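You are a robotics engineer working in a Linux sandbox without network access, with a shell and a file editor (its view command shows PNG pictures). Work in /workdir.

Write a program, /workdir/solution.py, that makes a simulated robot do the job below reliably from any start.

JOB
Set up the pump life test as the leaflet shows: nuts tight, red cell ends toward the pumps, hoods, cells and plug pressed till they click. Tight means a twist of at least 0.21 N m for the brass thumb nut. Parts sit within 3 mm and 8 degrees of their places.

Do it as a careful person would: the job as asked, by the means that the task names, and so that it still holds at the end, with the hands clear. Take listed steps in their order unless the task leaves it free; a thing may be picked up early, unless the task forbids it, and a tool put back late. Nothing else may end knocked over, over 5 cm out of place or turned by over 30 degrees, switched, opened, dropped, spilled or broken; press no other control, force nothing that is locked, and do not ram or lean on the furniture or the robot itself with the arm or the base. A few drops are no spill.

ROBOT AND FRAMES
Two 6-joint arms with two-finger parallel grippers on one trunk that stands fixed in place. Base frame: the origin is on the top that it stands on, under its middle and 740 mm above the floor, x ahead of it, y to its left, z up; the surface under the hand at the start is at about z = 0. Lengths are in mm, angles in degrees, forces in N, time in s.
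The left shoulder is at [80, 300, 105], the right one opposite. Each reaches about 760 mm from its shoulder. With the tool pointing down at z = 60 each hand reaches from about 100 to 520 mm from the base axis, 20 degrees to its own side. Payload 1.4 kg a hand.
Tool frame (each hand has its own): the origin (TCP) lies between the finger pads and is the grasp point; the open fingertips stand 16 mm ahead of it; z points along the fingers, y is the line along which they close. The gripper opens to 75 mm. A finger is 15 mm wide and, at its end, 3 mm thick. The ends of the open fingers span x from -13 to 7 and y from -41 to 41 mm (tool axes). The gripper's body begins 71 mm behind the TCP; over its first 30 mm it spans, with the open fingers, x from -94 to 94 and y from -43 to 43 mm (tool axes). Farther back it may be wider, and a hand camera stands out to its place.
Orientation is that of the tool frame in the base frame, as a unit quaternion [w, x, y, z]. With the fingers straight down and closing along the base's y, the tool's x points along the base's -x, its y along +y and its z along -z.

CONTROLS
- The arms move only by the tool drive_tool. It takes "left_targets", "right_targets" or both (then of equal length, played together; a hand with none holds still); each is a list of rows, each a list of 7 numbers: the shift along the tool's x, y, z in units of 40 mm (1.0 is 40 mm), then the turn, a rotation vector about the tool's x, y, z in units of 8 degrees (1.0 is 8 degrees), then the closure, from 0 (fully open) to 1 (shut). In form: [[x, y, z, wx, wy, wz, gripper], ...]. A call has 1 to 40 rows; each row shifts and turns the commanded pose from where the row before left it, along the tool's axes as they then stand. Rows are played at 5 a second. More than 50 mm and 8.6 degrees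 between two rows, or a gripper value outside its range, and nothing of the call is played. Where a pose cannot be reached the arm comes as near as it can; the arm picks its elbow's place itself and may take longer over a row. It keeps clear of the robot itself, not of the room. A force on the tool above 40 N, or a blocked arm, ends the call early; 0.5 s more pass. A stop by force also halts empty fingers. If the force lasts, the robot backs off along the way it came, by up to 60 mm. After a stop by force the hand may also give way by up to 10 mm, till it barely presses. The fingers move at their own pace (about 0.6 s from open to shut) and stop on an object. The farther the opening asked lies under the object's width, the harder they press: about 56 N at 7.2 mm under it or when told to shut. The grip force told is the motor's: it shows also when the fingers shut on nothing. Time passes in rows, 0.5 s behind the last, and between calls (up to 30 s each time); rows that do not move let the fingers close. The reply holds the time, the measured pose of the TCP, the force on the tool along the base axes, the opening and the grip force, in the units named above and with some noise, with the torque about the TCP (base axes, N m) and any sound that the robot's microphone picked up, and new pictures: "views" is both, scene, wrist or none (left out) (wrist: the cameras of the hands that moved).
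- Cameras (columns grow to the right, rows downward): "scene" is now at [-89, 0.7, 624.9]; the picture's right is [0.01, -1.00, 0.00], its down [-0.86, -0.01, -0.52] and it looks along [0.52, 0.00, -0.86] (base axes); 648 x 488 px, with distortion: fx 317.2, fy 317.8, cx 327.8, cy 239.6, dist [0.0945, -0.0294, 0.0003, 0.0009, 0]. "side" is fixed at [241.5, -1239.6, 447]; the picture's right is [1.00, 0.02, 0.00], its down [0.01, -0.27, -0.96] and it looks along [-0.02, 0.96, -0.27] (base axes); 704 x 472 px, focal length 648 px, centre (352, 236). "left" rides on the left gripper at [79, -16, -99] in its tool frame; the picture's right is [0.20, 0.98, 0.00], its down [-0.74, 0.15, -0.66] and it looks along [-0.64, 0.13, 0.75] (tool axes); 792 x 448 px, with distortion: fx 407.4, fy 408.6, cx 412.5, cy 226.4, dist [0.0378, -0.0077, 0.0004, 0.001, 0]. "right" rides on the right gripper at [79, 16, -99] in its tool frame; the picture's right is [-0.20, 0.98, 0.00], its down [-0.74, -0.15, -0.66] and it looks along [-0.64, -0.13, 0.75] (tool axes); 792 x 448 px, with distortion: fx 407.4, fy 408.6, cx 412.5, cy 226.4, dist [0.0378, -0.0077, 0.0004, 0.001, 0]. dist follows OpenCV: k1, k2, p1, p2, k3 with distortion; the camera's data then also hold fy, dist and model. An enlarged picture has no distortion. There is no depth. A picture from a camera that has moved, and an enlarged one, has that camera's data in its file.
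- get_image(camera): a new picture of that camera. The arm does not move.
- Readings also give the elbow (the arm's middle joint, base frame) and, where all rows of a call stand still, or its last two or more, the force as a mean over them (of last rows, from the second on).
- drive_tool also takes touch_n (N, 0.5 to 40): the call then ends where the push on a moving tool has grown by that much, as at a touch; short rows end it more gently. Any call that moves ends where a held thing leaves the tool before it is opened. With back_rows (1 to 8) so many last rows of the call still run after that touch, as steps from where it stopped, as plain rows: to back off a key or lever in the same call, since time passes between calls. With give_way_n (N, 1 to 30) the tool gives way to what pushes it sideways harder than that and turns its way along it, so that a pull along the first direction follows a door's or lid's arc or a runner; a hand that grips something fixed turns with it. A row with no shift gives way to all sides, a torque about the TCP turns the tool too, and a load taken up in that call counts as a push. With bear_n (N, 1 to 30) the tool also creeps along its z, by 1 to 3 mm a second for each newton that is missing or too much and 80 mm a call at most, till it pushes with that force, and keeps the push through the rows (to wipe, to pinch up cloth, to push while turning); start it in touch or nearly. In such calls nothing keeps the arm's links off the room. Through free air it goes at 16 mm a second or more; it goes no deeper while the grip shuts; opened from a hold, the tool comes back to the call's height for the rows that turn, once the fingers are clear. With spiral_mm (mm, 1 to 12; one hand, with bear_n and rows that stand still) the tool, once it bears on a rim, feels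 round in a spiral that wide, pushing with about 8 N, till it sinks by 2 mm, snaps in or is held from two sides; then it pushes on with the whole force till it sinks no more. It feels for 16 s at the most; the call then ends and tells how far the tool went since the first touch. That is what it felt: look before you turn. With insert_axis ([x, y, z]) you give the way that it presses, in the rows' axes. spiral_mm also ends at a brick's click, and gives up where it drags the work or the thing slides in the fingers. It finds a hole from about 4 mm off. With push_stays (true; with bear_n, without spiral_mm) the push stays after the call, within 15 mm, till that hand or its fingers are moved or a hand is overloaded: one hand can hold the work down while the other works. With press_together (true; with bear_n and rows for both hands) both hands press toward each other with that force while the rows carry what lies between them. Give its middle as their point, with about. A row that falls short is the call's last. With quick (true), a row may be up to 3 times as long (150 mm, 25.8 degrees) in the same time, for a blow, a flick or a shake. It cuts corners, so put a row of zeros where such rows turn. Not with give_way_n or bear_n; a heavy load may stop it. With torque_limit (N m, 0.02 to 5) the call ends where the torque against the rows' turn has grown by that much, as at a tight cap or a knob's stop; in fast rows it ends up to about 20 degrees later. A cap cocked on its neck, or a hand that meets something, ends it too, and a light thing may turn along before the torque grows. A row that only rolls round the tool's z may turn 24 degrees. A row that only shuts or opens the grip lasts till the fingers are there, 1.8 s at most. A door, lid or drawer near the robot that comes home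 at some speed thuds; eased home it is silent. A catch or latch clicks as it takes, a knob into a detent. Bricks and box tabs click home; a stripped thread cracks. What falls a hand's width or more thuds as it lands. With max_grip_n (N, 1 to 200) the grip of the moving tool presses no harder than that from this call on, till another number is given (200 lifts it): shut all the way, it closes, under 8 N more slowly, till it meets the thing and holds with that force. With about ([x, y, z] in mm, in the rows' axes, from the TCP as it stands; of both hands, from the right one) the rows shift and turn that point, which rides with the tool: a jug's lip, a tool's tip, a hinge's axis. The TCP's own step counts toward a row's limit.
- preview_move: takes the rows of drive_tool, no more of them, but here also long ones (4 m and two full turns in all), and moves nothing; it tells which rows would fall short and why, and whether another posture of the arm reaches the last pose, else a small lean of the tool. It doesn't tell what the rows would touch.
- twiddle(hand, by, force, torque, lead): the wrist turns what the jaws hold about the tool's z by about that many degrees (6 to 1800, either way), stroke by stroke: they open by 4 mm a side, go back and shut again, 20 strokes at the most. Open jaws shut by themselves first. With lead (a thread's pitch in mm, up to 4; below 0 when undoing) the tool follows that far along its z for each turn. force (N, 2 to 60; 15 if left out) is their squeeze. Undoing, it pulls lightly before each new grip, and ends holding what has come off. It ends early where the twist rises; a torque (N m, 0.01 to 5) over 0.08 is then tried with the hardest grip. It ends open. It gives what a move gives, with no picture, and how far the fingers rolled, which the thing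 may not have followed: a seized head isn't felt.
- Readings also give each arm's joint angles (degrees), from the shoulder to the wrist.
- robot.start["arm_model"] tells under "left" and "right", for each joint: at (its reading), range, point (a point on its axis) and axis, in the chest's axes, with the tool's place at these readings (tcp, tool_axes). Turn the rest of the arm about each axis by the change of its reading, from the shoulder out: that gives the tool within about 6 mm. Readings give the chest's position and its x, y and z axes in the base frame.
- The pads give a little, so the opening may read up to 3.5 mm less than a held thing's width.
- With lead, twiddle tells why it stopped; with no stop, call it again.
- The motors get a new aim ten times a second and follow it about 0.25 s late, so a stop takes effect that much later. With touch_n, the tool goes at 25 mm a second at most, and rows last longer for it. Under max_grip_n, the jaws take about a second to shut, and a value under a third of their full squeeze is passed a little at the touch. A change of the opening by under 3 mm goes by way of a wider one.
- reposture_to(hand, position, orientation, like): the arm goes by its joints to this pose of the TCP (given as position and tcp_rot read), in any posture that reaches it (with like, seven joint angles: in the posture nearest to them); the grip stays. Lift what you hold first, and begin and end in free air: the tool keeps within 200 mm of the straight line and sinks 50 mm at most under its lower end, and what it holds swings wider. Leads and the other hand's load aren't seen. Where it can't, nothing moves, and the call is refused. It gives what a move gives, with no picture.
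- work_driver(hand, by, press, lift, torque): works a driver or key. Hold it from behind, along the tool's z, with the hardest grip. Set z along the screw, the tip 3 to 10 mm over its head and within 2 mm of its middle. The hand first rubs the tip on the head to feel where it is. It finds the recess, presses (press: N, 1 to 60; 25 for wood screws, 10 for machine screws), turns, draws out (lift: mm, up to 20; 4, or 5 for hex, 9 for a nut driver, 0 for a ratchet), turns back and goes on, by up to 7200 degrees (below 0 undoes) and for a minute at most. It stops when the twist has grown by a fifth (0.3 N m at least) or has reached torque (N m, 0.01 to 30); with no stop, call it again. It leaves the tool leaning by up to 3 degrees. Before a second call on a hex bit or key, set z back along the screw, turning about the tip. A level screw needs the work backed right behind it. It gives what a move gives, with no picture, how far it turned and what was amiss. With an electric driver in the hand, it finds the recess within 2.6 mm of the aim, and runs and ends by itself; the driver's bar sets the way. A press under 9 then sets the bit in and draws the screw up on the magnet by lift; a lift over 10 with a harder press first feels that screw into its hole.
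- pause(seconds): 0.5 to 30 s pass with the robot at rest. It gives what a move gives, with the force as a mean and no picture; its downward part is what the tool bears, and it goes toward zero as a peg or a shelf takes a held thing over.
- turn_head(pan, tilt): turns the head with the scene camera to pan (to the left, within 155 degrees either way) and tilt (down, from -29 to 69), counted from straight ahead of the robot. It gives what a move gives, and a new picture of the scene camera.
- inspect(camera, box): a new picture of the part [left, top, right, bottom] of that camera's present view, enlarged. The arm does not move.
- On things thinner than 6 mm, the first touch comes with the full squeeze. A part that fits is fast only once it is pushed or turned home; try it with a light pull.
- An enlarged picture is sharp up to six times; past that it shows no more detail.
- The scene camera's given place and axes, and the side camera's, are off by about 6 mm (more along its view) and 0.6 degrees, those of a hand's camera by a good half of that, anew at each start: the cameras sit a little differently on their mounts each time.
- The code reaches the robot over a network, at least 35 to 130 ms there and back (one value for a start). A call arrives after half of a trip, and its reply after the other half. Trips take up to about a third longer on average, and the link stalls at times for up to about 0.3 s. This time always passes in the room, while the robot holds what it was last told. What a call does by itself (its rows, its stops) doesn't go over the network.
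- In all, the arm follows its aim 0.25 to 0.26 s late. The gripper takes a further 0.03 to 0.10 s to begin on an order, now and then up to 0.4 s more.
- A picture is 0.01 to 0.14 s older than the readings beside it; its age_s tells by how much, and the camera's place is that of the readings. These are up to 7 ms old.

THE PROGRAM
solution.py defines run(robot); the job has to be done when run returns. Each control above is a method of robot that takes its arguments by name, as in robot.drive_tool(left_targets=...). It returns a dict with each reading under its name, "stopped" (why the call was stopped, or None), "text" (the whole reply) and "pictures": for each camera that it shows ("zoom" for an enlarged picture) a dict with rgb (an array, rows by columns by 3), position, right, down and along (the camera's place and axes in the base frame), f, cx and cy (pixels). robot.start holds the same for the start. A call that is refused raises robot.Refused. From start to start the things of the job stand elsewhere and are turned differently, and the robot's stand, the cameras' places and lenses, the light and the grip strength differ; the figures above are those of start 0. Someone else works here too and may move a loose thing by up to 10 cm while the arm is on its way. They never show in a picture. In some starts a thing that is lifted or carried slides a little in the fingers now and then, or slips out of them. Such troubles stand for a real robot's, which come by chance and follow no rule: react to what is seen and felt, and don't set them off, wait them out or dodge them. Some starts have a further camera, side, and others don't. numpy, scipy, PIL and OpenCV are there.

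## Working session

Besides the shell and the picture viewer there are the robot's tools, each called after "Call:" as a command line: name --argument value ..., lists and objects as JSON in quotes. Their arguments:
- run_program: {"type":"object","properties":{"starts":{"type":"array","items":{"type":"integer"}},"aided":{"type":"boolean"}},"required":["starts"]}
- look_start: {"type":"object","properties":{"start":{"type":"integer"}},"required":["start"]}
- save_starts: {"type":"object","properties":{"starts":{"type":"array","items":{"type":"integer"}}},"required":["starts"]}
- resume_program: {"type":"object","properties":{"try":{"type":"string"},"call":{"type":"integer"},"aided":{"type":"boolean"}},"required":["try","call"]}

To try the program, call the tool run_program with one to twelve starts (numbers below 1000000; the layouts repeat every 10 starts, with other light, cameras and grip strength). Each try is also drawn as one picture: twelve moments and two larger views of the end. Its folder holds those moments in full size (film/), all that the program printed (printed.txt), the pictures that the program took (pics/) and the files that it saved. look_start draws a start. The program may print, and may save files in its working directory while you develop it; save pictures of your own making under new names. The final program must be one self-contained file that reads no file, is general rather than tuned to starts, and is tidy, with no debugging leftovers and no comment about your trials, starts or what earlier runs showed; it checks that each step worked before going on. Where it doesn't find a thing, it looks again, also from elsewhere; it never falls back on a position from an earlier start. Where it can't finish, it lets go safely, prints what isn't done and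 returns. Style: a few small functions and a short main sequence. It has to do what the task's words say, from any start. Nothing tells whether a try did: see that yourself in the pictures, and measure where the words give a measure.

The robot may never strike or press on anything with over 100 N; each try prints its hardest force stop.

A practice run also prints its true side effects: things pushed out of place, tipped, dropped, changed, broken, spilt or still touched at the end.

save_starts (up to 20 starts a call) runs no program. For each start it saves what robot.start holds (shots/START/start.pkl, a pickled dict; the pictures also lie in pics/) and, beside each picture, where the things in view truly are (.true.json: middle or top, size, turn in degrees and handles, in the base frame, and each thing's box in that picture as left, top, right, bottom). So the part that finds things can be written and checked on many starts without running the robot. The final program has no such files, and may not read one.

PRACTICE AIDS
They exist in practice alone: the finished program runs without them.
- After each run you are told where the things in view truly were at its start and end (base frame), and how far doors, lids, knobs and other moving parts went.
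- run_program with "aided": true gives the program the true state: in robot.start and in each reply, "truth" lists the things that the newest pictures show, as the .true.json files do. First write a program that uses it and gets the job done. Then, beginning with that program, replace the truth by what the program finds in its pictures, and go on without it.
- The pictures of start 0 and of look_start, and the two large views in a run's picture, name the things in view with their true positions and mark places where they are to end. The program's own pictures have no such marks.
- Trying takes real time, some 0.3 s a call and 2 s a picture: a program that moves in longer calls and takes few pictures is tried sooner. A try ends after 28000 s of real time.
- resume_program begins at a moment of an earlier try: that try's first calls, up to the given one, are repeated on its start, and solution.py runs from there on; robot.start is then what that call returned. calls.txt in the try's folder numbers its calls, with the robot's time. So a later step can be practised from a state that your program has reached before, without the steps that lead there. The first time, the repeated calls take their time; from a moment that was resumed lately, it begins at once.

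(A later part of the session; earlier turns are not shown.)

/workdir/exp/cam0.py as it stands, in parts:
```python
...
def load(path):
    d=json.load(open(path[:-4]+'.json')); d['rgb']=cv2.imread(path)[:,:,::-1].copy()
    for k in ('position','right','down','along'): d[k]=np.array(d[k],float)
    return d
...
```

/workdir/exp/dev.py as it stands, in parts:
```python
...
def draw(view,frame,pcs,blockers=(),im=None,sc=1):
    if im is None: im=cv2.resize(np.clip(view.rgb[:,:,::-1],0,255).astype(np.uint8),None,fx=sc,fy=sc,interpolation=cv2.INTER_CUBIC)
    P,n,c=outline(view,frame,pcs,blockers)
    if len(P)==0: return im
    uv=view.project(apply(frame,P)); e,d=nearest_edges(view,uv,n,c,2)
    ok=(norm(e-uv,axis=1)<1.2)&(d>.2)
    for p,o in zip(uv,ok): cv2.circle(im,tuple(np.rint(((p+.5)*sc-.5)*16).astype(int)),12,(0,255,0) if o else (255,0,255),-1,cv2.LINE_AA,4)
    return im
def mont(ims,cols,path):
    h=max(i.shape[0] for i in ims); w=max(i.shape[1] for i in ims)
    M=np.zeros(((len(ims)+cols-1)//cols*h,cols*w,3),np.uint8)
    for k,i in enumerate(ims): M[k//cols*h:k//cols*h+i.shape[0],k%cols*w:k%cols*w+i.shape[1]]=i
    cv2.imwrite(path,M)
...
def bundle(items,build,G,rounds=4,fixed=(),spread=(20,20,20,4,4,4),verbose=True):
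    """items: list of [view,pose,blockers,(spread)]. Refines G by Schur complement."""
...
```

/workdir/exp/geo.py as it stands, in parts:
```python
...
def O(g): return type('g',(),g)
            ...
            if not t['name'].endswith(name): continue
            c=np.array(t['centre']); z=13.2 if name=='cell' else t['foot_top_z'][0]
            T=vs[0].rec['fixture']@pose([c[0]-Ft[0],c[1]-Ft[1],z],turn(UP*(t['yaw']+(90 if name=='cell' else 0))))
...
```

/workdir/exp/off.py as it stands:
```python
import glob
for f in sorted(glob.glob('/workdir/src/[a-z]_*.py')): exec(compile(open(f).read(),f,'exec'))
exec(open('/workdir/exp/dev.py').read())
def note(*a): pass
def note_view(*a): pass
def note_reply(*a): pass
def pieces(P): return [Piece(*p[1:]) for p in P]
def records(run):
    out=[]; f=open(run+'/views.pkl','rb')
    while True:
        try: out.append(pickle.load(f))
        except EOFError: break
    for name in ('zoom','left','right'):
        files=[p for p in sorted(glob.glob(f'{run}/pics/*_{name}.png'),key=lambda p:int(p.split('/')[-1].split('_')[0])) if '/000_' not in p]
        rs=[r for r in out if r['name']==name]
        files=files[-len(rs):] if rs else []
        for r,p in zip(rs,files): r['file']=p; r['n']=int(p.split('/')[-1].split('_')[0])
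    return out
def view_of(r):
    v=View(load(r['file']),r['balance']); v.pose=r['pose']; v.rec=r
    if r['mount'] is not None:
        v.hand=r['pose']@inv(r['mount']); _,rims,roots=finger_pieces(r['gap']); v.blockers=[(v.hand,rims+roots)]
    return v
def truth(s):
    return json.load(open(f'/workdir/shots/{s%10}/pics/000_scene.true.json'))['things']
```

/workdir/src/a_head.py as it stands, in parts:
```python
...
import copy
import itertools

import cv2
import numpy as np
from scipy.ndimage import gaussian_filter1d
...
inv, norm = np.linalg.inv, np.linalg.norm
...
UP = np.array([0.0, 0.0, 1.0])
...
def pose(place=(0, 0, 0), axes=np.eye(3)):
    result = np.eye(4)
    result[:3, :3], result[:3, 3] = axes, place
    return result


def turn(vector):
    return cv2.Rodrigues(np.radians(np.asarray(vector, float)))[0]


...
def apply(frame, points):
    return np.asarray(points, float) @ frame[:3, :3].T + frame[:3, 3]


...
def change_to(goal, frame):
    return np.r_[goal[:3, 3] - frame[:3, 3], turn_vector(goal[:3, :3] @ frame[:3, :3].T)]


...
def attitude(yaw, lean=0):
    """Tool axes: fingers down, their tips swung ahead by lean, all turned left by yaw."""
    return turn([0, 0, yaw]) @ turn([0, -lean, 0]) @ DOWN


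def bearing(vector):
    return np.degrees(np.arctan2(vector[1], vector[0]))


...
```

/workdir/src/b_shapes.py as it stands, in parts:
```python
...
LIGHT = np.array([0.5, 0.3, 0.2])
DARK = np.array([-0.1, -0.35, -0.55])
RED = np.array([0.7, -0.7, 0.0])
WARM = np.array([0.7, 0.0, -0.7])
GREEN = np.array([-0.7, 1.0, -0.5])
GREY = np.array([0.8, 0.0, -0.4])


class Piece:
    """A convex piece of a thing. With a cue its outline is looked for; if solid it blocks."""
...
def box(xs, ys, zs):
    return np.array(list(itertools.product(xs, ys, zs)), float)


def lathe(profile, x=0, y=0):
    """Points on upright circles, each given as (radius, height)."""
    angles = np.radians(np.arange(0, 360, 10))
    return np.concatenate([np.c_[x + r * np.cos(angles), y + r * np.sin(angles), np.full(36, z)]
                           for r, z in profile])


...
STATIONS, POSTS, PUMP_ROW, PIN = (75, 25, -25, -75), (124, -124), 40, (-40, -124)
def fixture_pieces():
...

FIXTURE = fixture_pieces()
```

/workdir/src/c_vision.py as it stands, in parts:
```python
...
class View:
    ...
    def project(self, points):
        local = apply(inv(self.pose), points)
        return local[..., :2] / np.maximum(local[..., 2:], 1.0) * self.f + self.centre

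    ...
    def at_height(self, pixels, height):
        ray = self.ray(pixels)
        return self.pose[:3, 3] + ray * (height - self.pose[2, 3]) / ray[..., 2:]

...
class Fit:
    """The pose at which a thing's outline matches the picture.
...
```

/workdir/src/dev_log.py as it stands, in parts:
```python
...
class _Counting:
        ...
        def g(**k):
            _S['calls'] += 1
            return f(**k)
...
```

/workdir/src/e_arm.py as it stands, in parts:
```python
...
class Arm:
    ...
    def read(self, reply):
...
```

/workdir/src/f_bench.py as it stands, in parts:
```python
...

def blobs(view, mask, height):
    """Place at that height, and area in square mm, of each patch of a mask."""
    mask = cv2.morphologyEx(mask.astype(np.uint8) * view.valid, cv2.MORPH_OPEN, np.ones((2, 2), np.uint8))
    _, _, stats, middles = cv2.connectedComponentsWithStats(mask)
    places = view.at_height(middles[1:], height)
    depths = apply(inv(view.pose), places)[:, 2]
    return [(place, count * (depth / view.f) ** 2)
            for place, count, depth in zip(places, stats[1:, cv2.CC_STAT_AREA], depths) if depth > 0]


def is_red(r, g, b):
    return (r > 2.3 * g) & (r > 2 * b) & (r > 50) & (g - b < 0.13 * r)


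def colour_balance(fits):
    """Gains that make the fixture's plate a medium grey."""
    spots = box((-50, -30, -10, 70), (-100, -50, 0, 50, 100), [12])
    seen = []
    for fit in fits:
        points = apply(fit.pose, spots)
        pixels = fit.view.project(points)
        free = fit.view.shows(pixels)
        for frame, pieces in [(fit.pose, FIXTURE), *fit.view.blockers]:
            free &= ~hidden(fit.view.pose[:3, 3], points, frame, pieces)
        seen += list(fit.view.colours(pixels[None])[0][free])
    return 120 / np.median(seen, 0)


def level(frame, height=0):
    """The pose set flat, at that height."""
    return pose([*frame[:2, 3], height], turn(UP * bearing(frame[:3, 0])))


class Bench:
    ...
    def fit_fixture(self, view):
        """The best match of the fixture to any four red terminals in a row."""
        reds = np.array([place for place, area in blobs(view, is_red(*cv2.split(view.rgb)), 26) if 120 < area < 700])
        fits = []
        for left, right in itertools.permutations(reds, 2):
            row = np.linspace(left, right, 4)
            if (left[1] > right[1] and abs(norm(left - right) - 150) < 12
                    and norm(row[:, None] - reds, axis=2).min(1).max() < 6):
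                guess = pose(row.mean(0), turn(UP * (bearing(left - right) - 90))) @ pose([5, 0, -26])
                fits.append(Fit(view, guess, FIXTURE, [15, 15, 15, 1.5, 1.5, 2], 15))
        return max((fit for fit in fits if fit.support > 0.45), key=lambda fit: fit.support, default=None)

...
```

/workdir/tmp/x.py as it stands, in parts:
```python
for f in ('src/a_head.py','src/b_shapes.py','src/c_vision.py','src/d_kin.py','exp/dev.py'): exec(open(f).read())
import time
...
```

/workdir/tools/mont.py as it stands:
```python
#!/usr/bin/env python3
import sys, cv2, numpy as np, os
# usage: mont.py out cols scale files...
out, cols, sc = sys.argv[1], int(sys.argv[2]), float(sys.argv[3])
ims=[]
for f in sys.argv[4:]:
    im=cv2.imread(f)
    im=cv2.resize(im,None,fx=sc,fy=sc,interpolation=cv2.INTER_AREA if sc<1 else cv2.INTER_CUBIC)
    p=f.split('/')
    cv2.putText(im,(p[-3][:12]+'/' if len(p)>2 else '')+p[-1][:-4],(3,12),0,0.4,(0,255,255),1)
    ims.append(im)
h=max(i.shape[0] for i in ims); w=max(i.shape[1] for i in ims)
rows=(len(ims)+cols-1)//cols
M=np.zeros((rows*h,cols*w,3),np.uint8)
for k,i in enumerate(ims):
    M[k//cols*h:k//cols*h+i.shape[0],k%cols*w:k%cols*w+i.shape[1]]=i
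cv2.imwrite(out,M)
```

View /workdir/tmp/m1.png

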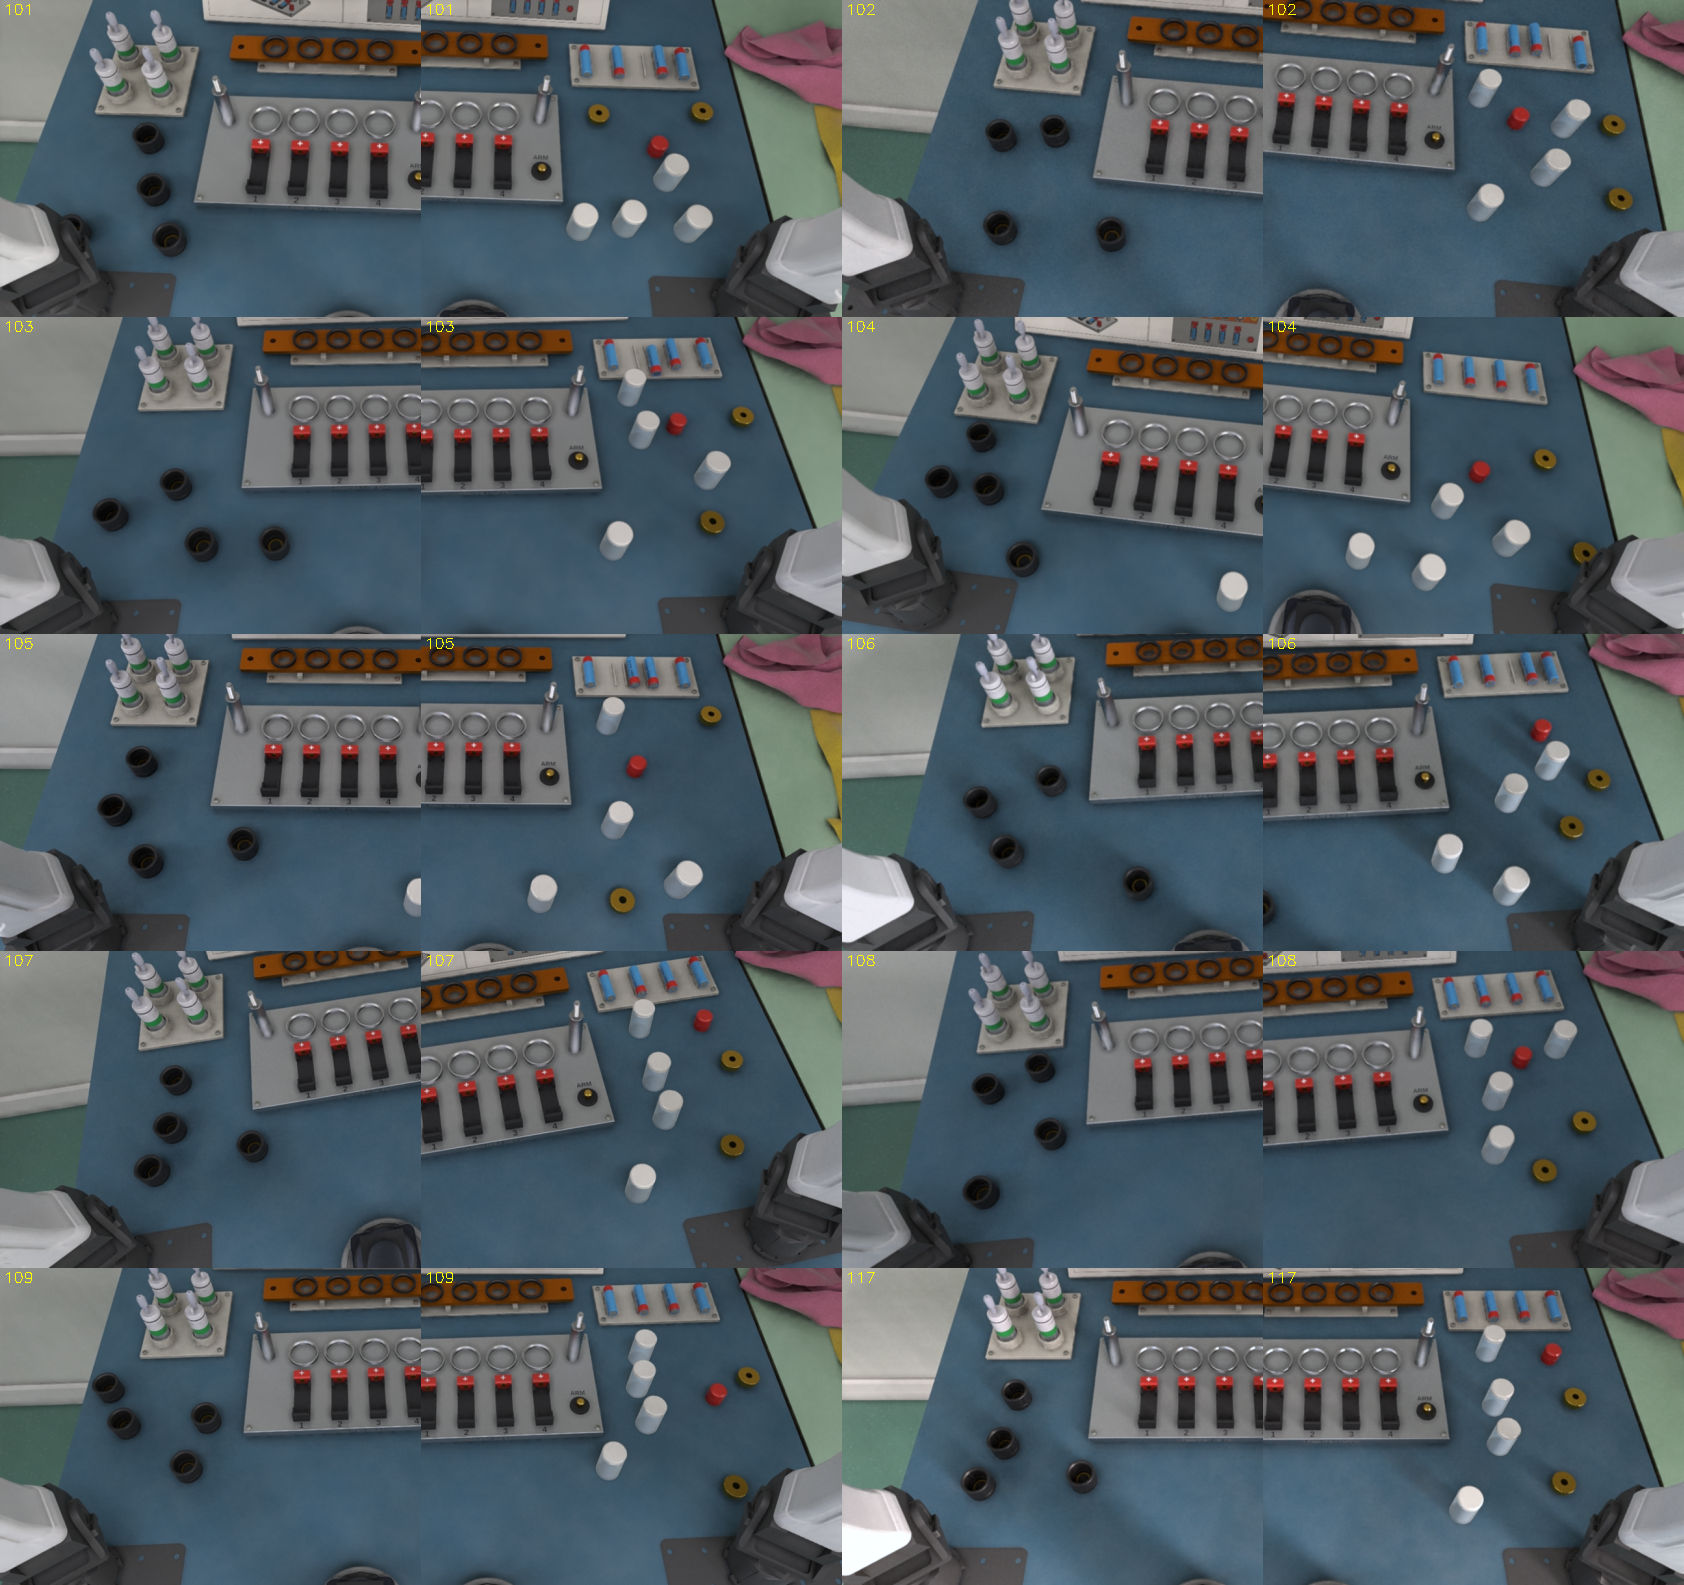

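```bash
cd /workdir && python3 - <<'E'
s=open('src/b_shapes.py').read()
s=s.replace('''GREY = np.array([0.8, 0.0, -0.4])
''','''BLUE = np.array([-0.6, 0.1, 0.6])
GREY = np.array([0.8, 0.0, -0.4])
''')
s=s.replace('''FIXTURE = fixture_pieces()
''','''FIXTURE = fixture_pieces()
PAD = np.array([-1.0, 0.0, 9.0])  # the point between the fingertips that grips


@dataclass(eq=False)
class Kind:
    """A sort of part. Its frame lies under its middle, a cell's on its axis; lengths run along x."""
    name: str
    pieces: list
    masks: Callable  # from red, green and blue to masks, one of which shows its coloured patch
    patch: tuple  # that patch's height, and its least and greatest area
    width: float  # between the fingers
    tips: float  # how far down the fingertips reach
    seats: list  # its places on the fixture
    depth: float  # how far it is lowered into such a place
    rest: float = 0  # how high it waits on its rack
    round: bool = True
    leans: tuple = (22, 32, 12, 0, -15, -30)  # of the fingers that grip it, best first
    clicks: bool = False

    @property
    def bulk(self):
        points = np.concatenate([piece.points for piece in self.pieces if piece.faces is not None])
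        return np.r_[points[:8], points[::5]]

    def grasp(self, yaw, lean):
        """The hand's pose in the part's frame."""
        axes = attitude(yaw, lean)
        lowest = ((box((6.2, -4.8), [0], [14.1]) - PAD) @ axes[2]).min()
        return pose(UP * (self.tips - lowest) - axes @ PAD, axes)


def row(x, ys, z, yaw=0):
    return [pose([x, y, z], turn(UP * yaw)) for y in ys]


SOCKET = Kind(
    "socket",
    [Piece(lathe([(15.4, 0), (17.1, 8), (17.1, 26)]), DARK), Piece(lathe([(12.7, 26.2)]), -LIGHT, solid=False)],
    lambda r, g, b: [(r < level) & (b < 1.35 * r + 6) & (r < 1.5 * b + 6) for level in (22, 36, 85)],
    patch=(15, 300, 2200), width=34, tips=10, seats=row(PUMP_ROW, STATIONS[::-1], 12), depth=6)
PUMP = Kind(
    "pump",
    [Piece(lathe([(12, 0), (12, 21.5)])), Piece(lathe([(12.2, 21.5), (12.2, 32)]), GREEN),
     Piece(lathe([(12.2, 32), (12.4, 51.4)]), LIGHT), Piece(lathe([(12.4, 51.4), (12.4, 53.2)]), DARK),
     Piece(lathe([(12.4, 53.2), (12.4, 61.5), (11.5, 62)]), LIGHT), Piece(lathe([(8, 62), (8, 94)]))],
    lambda r, g, b: [(g > 1.6 * r) & (g > 1.35 * b)],
    patch=(27, 60, 600), width=24.5, tips=39, seats=row(PUMP_ROW, STATIONS[::-1], 18), depth=20, rest=8)
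BAR = Kind(
    "bar",
    [Piece(box((-137, 137), (-20.8, 20.8), (0, 7.1)), WARM),
     *[Piece(lathe([(19.2, 7.1), (19.2, 12.1)], x), -WARM) for x in STATIONS],
     *[Piece(lathe([(4.5, 7.3)], x), -WARM, solid=False) for x in POSTS]],
    lambda r, g, b: [cv2.morphologyEx(np.uint8((r > 1.5 * g) & (g > 1.6 * b)), cv2.MORPH_CLOSE, np.ones((9, 9)))],
    patch=(7, 5000, 16000), width=42, tips=-4, seats=row(PUMP_ROW, [0], 80, 90), depth=33, rest=14,
    round=False, leans=(22, 30, 38, 46))
NUT = Kind(
    "nut",
    [Piece(lathe([(9, 0), (9, 6)])), Piece(lathe([(14.5, 6), (14.5, 17)]), WARM),
     Piece(lathe([(4.4, 17.2)]), -LIGHT, solid=False)],
    lambda r, g, b: [(g > 1.8 * b) & (r > g) & (r < 1.6 * g)],
    patch=(17, 250, 1300), width=29, tips=6, seats=row(PUMP_ROW, POSTS, 87), depth=18,
    leans=(0, 12, 24, -15, -30))
HOOD = Kind(
    "hood",
    [Piece(lathe([(14.55, 0), (14.55, 42.8)]), LIGHT), Piece(lathe([(14.6, 42.8), (14.6, 47.8), (12.4, 50)]), GREY)],
    lambda r, g, b: [np.minimum(r, b) > level for level in range(100, 240, 15)],
    patch=(45, 300, 2200), width=29, tips=28, seats=row(PUMP_ROW, STATIONS, 87), depth=26, clicks=True)
CELL = Kind(
    "cell",
    [Piece(np.roll(lathe([(7.05, -25), (7.05, 14.5)]), 1, 1), BLUE),
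     Piece(np.roll(lathe([(7.05, 14.5), (7.05, 23.8)]), 1, 1), RED)],
    lambda r, g, b: [b - r > level for level in (60, 80, 100)],
    patch=(0, 200, 900), width=14.3, tips=-3.5, seats=row(-36, STATIONS, 21.8), depth=15, rest=13.2,
    round=False, leans=(26, 32, 20, 10, 0), clicks=True)
PLUG = Kind(
    "plug",
    [Piece(lathe([(11, 0), (11, 22), (9, 24)]), RED)],
    lambda r, g, b: [(r > 2.3 * g) & (r > 2 * b) & (r > 50) & (g - b < 0.13 * r)],
    patch=(14, 200, 1000), width=22, tips=7, seats=row(PIN[0], PIN[1:], 14.6), depth=11, clicks=True)
KINDS = (SOCKET, PUMP, BAR, NUT, HOOD, CELL, PLUG)  # in the leaflet's order
''')
open('src/b_shapes.py','w').write(s)
s=open('src/a_head.py').read()
s=s.replace('import itertools\n','import itertools\nfrom dataclasses import dataclass\nfrom typing import Callable\n')
open('src/a_head.py','w').write(s)
s=open('src/f_bench.py').read()
a=s.index('def blobs'); b=s.index('def colour_balance')
s=s[:a]+'''def blobs(view, mask, height, least, most):
    """The patches of a mask with an area in that range, as level poses with x along their length."""
    mask = cv2.morphologyEx(mask.astype(np.uint8) * view.valid, cv2.MORPH_OPEN, np.ones((2, 2), np.uint8))
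    _, labels, stats, middles = cv2.connectedComponentsWithStats(mask)
    depths = apply(inv(view.pose), view.at_height(middles, height))[:, 2]
    areas = stats[:, cv2.CC_STAT_AREA] * (depths / view.f) ** 2
    for label in np.flatnonzero((depths > 0) & (least < areas) & (areas < most)):
        points = view.at_height(np.argwhere(labels == label)[:, ::-1], height)
        length = np.linalg.eigh(np.cov(points[:, :2].T))[1][:, 1]
        yield pose(points.mean(0), turn(UP * bearing(length)))


def fit_resting(view, kind, guess, doubt, blockers=()):
    """Fit a part that stands within doubt mm of a guess, at the height of the guess."""
    reach = doubt * view.f / norm(view.pose[:3, 3] - guess[:3, 3])
    return Fit(view, guess, kind.pieces, [doubt, doubt, 0.05, 0.05, 0.05, 0.05 if kind.round else 5], reach, blockers)


def sightings(view, kind):
    """Fits of all parts of a kind that rest in view, the best first."""
    height, least, most = kind.patch
    guesses = []
    for mask in kind.masks(*cv2.split(view.rgb)):
        for blob in blobs(view, mask, kind.rest + height, least, most):
            if all(norm(blob[:2, 3] - guess[:2, 3]) > 4 for guess in guesses):
                guesses += [level(blob, kind.rest) @ pose(axes=turn(UP * yaw)) for yaw in ((0, 180) if kind is CELL else [0])]
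    fits = [fit_resting(view, kind, guess, 14) for guess in guesses]
    return sorted(fits, key=lambda fit: -fit.support)


'''+s[b:]
s=s.replace('''        reds = np.array([place for place, area in blobs(view, is_red(*cv2.split(view.rgb)), 26) if 120 < area < 700])
''','''        reds = np.array([blob[:3, 3] for blob in blobs(view, PLUG.masks(*cv2.split(view.rgb))[0], 26, 120, 700)])
''')
s=s.replace("row = np.linspace(left, right, 4)","four = np.linspace(left, right, 4)").replace("norm(row[:, None]","norm(four[:, None]").replace("pose(row.mean(0)","pose(four.mean(0)")
open('src/f_bench.py','w').write(s)
E
cat > exp/det.py <<'E'
exec(open('/workdir/exp/off.py').read())
import time
res={}
for run in sorted(glob.glob('runs/00[78]_*')):
    s=int(run.split('start')[1]); rs=[r for r in records(run) if r['name']=='zoom'][2:5]; vs=[view_of(r) for r in rs]; F=rs[0]['fixture']; t=time.time(); line=''
    for k in KINDS:
        got=[]
        for f in sorted([f for v in vs for f in sightings(v,k)],key=lambda f:-f.support):
            p=apply(inv(F),f.pose[:3,3])
            if p[0]>205 or abs(f.pose[1,3])>400 or f.pose[0,3]<50 or (abs(p[0])<85 and abs(p[1])<155): continue
            if all(norm(f.pose[:2,3]-g.pose[:2,3])>k.width*.9 for g in got): got.append(f)
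        n=len(k.seats); res[s,k.name]=[f.pose for f in got[:n]]
        line+=' %s %s|%s'%(k.name,'%.2f'%got[n-1].support if len(got)>=n else 'MISS','%.2f'%got[n].support if len(got)>n else '  - ')
    print('%3d'%s,line,'%.1fs'%(time.time()-t))
pickle.dump(res,open('tmp/det.pkl','wb'))
E
python3 exp/det.py
```

```text
  0  socket 0.92|0.50 pump 0.85|  -  bar 0.85|  -  nut 0.59|  -  hood 0.95|0.46 cell 0.80|0.50 plug 1.00|  -  1.7s
  1  socket 0.44|0.41 pump 0.78|  -  bar 0.89|  -  nut 0.60|  -  hood 0.91|0.45 cell 0.78|0.50 plug 1.00|  -  1.6s
 16  socket 0.85|0.53 pump 0.85|  -  bar 0.84|0.62 nut 0.61|  -  hood 0.95|0.50 cell 0.78|  -  plug 1.00|  -  1.7s
 23  socket 0.92|0.46 pump 0.84|  -  bar 0.84|0.62 nut 0.59|  -  hood 0.95|0.46 cell 0.81|  -  plug 1.00|  -  1.8s
  4  socket 0.84|0.48 pump 0.82|  -  bar 0.89|0.62 nut 0.44|  -  hood 0.88|0.46 cell 0.81|0.50 plug 1.00|  -  1.9s
  8  socket 0.88|0.47 pump 0.88|  -  bar 0.84|0.63 nut 0.61|  -  hood 0.87|0.45 cell 0.80|0.01 plug 1.00|  -  1.7s
100  socket 0.91|0.44 pump 0.83|  -  bar 0.85|  -  nut 0.54|  -  hood 0.90|0.44 cell 0.75|0.53 plug 1.00|  -  1.5s
101  socket 0.53|0.44 pump 0.83|  -  bar 0.89|0.60 nut 0.60|  -  hood 0.93|0.44 cell 0.81|0.53 plug 1.00|  -  1.7s
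102  socket 0.97|0.41 pump 0.86|  -  bar 0.92|0.60 nut 0.55|  -  hood 0.98|0.43 cell 0.76|  -  plug 1.00|  -  1.6s
103  socket 0.92|0.46 pump 0.87|  -  bar 0.85|  -  nut 0.60|  -  hood 0.92|0.46 cell 0.77|0.53 plug 1.00|  -  1.7s
104  socket 0.85|0.47 pump 0.85|  -  bar 0.88|0.61 nut 0.44|  -  hood 0.92|0.44 cell 0.76|0.52 plug 1.00|  -  1.8s
105  socket 0.97|0.52 pump 0.82|  -  bar 0.89|0.62 nut 0.62|  -  hood 0.93|0.51 cell 0.74|0.44 plug 1.00|  -  1.6s
106  socket 0.86|0.54 pump 0.82|  -  bar 0.86|0.62 nut 0.62|  -  hood 0.93|0.44 cell 0.80|  -  plug 1.00|  -  1.8s
107  socket 0.95|0.52 pump 0.86|  -  bar 0.85|0.63 nut 0.60|  -  hood 0.95|0.43 cell 0.75|  -  plug 1.00|  -  1.9s
108  socket 0.98|0.50 pump 0.83|  -  bar 0.84|0.62 nut 0.51|  -  hood 0.93|0.44 cell 0.78|0.47 plug 1.00|  -  1.7s
109  socket 0.92|0.55 pump 0.85|  -  bar 0.84|  -  nut 0.63|  -  hood 0.85|0.43 cell 0.76|0.44 plug 1.00|  -  1.8s
112  socket 0.90|0.46 pump 0.84|  -  bar 0.87|0.63 nut 0.59|  -  hood 0.91|0.51 cell 0.76|0.57 plug 1.00|  -  1.6s
117  socket 0.88|0.30 pump 0.88|  -  bar 0.85|  -  nut 0.59|  -  hood 0.94|0.43 cell 0.75|0.47 plug 1.00|  -  1.7s
```

```bash
cd /workdir && cat > exp/geo3.py <<'E'
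__name__='x'; exec(open('/workdir/exp/geo.py').read())
res=pickle.load(open('tmp/det.pkl','rb'))
def socket(g): g=O(g); return [('foot',lathe([(g.r0-1,0),(g.r0,1),(g.r0,g.z0)]),DARK,True),('body',lathe([(g.r,g.z0),(g.r,g.h)]),DARK,True),('bore',lathe([(g.ri,g.h+.2)]),-LIGHT,False)]
def nut(g): g=O(g); return [('boss',lathe([(g.rb,0),(g.rb,g.z0)]),WARM,True),('body',lathe([(g.r,g.z0),(g.r,g.h)]),WARM,True),('hole',lathe([(g.rh,g.h+.2)]),-LIGHT,False)]
def plug(g): g=O(g); return [('body',lathe([(g.r0,0),(g.r,g.h-g.c),(g.r-g.c,g.h)]),RED,True)]
def pump(g): g=O(g); return [('motor',lathe([(12,0),(12,g.b0)]),None,True),('band',lathe([(g.rb,g.b0),(g.rb,g.b1)]),GREEN,True),('body',lathe([(g.rb,g.b1),(g.r,g.o0)]),LIGHT,True),
  ('oring',lathe([(g.r,g.o0),(g.r,g.o1)]),DARK,True),('head',lathe([(g.r,g.o1),(g.r,g.h)]),LIGHT,True),('stem',lathe([(8,g.h),(8,94)]),None,True)]
K=dict(socket=(socket,dict(r0=16.5,z0=9,r=17,h=26,ri=12.7),('h',)),nut=(nut,dict(rb=9,r=14.5,z0=4,h=14,rh=4.4),()),plug=(plug,dict(r0=11,r=11,h=24,c=2),()),pump=(pump,dict(b0=21.5,b1=32,rb=12.2,r=12.4,o0=51.4,o1=53.2,h=62),()))
V={s:[view_of(r) for r in records(f'runs/007_start{s}') if r['name']!='zoom' and not np.isscalar(r['balance'])] for s in (0,1,8,23)}
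for s,vs in V.items():
    for v in vs:
        F=v.rec['fixture']; f=Fit(v,F,FIXTURE,[2,2,2,.3,.3,.3],10)
        if f.support>.6 and f.count>100: v.pose=F@inv(f.pose)@v.pose; v.blockers=[(v.pose@inv(v.rec['mount']),v.blockers[0][1])]
for name in sys.argv[1:]:
    build,G,fixed=K[name]; items=[]; pcs=pieces(build(G)); groups=[]
    for s,vs in V.items():
        for T in res[s,name]:
            g=[]
            for v in vs:
                if norm(v.pose[:3,3]-T[:3,3])>260: continue
                f=Fit(v,T,pcs,[3,3,.05,.05,.05,1],14)
                if f.support>.45 and f.count>30: items.append([v,f.pose,[],[3,3,.03,.03,.03,1]]); g.append(items[-1])
            groups.append((T,g))
    print(name,len(items))
    G=bundle(items,build,G,7,fixed); pcs=pieces(build(G)); ims=[]
    print([np.round(np.array([i[1][:2,3]-T[:2,3] for i in g]),1).tolist() for T,g in groups if len(g)>1][:3])
    for v,T,*_ in items[::max(1,len(items)//6)][:6]:
        im=draw(v,T,pcs,sc=2); c=v.project(apply(T,np.mean([p.middle for p in pcs],0)))*2
        ims.append(cv2.getRectSubPix(im,(260,260),tuple(map(float,c))))
    mont(ims,6,f'tmp/g_{name}.png')
E
python3 exp/geo3.py socket nut plug pump && python3 tools/mont.py tmp/m1.png 1 1 tmp/g_{socket,nut,plug,pump}.png
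```

```text
socket 29
{'r0': 16.18, 'z0': 11.67, 'r': 17.47, 'h': 26.0, 'ri': 12.8}
  body 1710 found 0.55 mean -0.09 sd 0.63
  bore 1137 found 0.96 mean 0.02 sd 0.32
  foot 484 found 0.91 mean 0.02 sd 0.49
[[[-0.6, 2.8], [0.6, 2.1], [-0.2, 1.5], [0.4, 1.2]], [[-0.3, 1.3], [0.5, 1.1], [-0.5, 0.2], [0.4, 0.5]], [[-0.2, 1.7], [-0.1, 1.4]]]
nut 14
{'rb': 8.77, 'r': 13.97, 'z0': 5.34, 'h': 15.18, 'rh': 4.22}
  body 700 found 0.94 mean -0.01 sd 0.25
  hole 194 found 1.00 mean 0.01 sd 0.18
  boss 23 found 1.00 mean 0.08 sd 0.45
[[[0.6, -2.4], [0.5, -1.2], [0.8, -2.4]], [[1.9, -1.5], [1.9, -1.1], [2.1, -2.1], [2.5, -2.5]], [[1.1, 1.3], [1.4, 0.2], [1.8, 0.1], [2.0, -0.2], [2.3, -0.5]]]
plug 14
{'r0': 10.97, 'r': 10.99, 'h': 24.17, 'c': 2.34}
  body 596 found 0.97 mean 0.00 sd 0.20
[[[-0.1, -0.6], [-0.3, 0.2], [-0.2, -0.5], [0.4, -0.1], [0.3, -0.1]], [[0.0, -0.5], [-0.2, 0.1], [0.5, -0.8], [0.3, -0.6]], [[0.1, 0.1], [0.5, 0.8], [0.2, -0.4], [0.1, -0.2]]]
pump 62
{'b0': 24.32, 'b1': 34.76, 'rb': 12.41, 'r': 12.51, 'o0': 53.54, 'o1': 55.53, 'h': 61.75}
  band 1255 found 0.69 mean 0.16 sd 0.43
  body 1778 found 0.85 mean -0.08 sd 0.36
  oring 1255 found 0.75 mean -0.13 sd 0.36
  head 1977 found 0.94 mean 0.05 sd 0.29
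[[[-2.1, 0.6], [-1.2, -0.6], [-3.6, 0.2]], [[-2.1, -0.1], [-1.2, -1.4], [-1.8, -0.0], [-1.3, -0.3], [-3.3, 0.3], [-2.1, 0.1], [-3.6, -0.9]], [[-2.8, -0.1], [-2.4, 0.1]]]
```

View /workdir/tmp/m1.png

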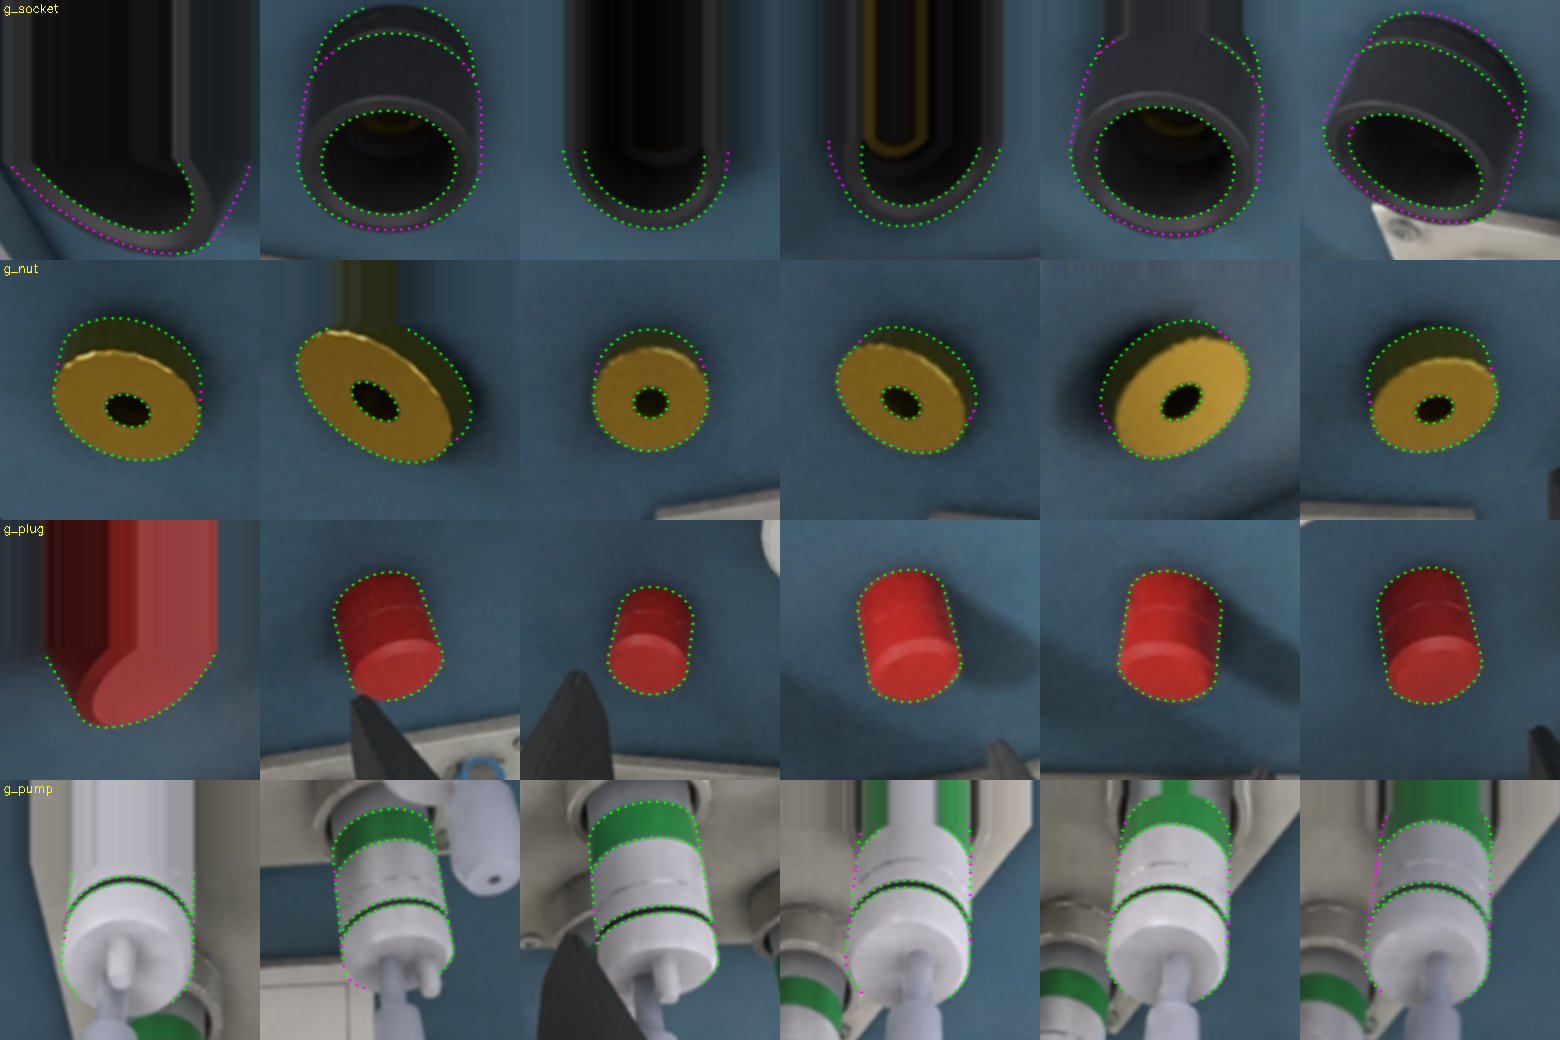

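```bash
cd /workdir && cat > exp/geo4.py <<'E'
import sys; names=sys.argv[1:]; sys.argv=sys.argv[:1]; exec(open('/workdir/exp/geo3.py').read())
def socket(g): g=O(g); return [('body',lathe([(g.r0,0),(g.r,9),(g.r,g.h)]),DARK,True),('bore',lathe([(g.ri,g.h+.2)]),-LIGHT,False)]
def bar(g):
    g=O(g); P=[('bar',box((-g.l,g.l),(-g.w,g.w),(0,g.t)),WARM,True)]
    for x in STATIONS: P+=[('ring',lathe([(g.r,g.t),(g.r,g.h)],x),-WARM,True)]
    for x in POSTS: P+=[('hole',lathe([(g.rh,g.t+.2)],np.sign(x)*g.p),-WARM,False)]
    return P
K.update(socket=(socket,dict(r0=16,r=17,h=26,ri=12.7),()),bar=(bar,dict(l=138,w=21,t=7,r=19.3,h=12,rh=4.5,p=124),()),cell=(cell,dict(r=7.1,x0=-25,x1=14.5,x2=24),()))
for name in names:
    build,G,fixed=K[name]; base=[]; pcs=pieces(build(G))
    for s,vs in V.items():
        Ft=(260,45) if s%10 in (1,4) else (310,-5)
        for t in truth(s):
            if not t['name'].endswith(name): continue
            c=np.array(t['centre']); z=13.2 if name=='cell' else t['foot_top_z'][0]
            T=vs[0].rec['fixture']@pose([c[0]-Ft[0],c[1]-Ft[1],z],turn(UP*(t['yaw']+(90 if name=='cell' else 0))))
            for v in vs:
                if norm(v.pose[:3,3]-T[:3,3])>330: continue
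                f=Fit(v,T,pcs,[3,3,.05,.05,.05,1],10)
                if f.support>.6 and f.count>40: base.append((v,T))
    print(name,len(base))
    for rd in range(3): G=bundle([[v,T,[],[.1,.1,.1,.03,.03,.3]] for v,T in base],build,G,1,fixed,verbose=rd==2)
    pcs=pieces(build(G))
    for sp in (.05,5):
        d=np.array([change_to(Fit(v,T,pcs,[3,3,sp,.05,.05,1],10).pose,T)[:3] for v,T in base if norm(v.pose[:3,3]-T[:3,3])<220]); print('  free z',sp,len(d),np.median(d,0),d.std(0))
E
python3 exp/geo4.py socket pump bar cell
```

```text
socket 46
{'r0': 16.65, 'r': 17.08, 'h': 25.48, 'ri': 12.61}
  body 2580 found 0.78 mean -0.05 sd 0.58
  bore 1595 found 0.30 mean 0.16 sd 0.73
  free z 0.05 12 [-0.2   0.38  0.  ] [0.35 0.28 0.  ]
  free z 5 12 [-0.31  0.51  0.32] [1.02 0.34 1.  ]
pump 88
{'b0': 22.39, 'b1': 32.94, 'rb': 12.46, 'r': 12.61, 'o0': 51.97, 'o1': 54.04, 'h': 60.71}
  band 1831 found 0.61 mean 0.08 sd 0.52
  body 2503 found 0.70 mean -0.03 sd 0.57
  oring 1713 found 0.66 mean 0.03 sd 0.53
  head 2695 found 0.75 mean 0.09 sd 0.54
  free z 0.05 0 nan nan
  free z 5 0 nan nan
bar 47
{'l': 137.64, 'w': 20.78, 't': 6.4, 'r': 19.01, 'h': 11.68, 'rh': 4.47, 'p': 123.9}
  bar 8438 found 0.91 mean 0.09 sd 0.37
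  ring 5974 found 0.77 mean 0.02 sd 0.46
  hole 502 found 0.92 mean -0.01 sd 0.65
  free z 0.05 19 [ 0.37  0.03 -0.  ] [0.5  0.61 0.02]
  free z 5 19 [ 0.3   0.34 -0.02] [0.46 0.61 0.57]
cell 97
{'r': 6.98, 'x0': -24.78, 'x1': 14.9, 'x2': 24.06}
  blue 4894 found 0.77 mean 0.06 sd 0.61
  red 2101 found 0.66 mean 0.02 sd 0.59
  free z 0.05 64 [-0.02 -0.52  0.  ] [0.46 0.44 0.  ]
  free z 5 64 [ 0.16 -0.38 -0.33] [0.79 0.74 1.19]
numpy/_core/fromnumeric.py:3860: RuntimeWarning: Mean of empty slice.
  return _methods._mean(a, axis=axis, dtype=dtype,
numpy/_core/_methods.py:144: RuntimeWarning: invalid value encountered in scalar divide
  ret = ret.dtype.type(ret / rcount)
numpy/_core/_methods.py:222: RuntimeWarning: Degrees of freedom <= 0 for slice
  ret = _var(a, axis=axis, dtype=dtype, out=out, ddof=ddof,
numpy/_core/_methods.py:180: RuntimeWarning: invalid value encountered in divide
  arrmean = um.true_divide(arrmean, div, out=arrmean,
numpy/_core/_methods.py:214: RuntimeWarning: invalid value encountered in scalar divide
  ret = ret.dtype.type(ret / rcount)
```

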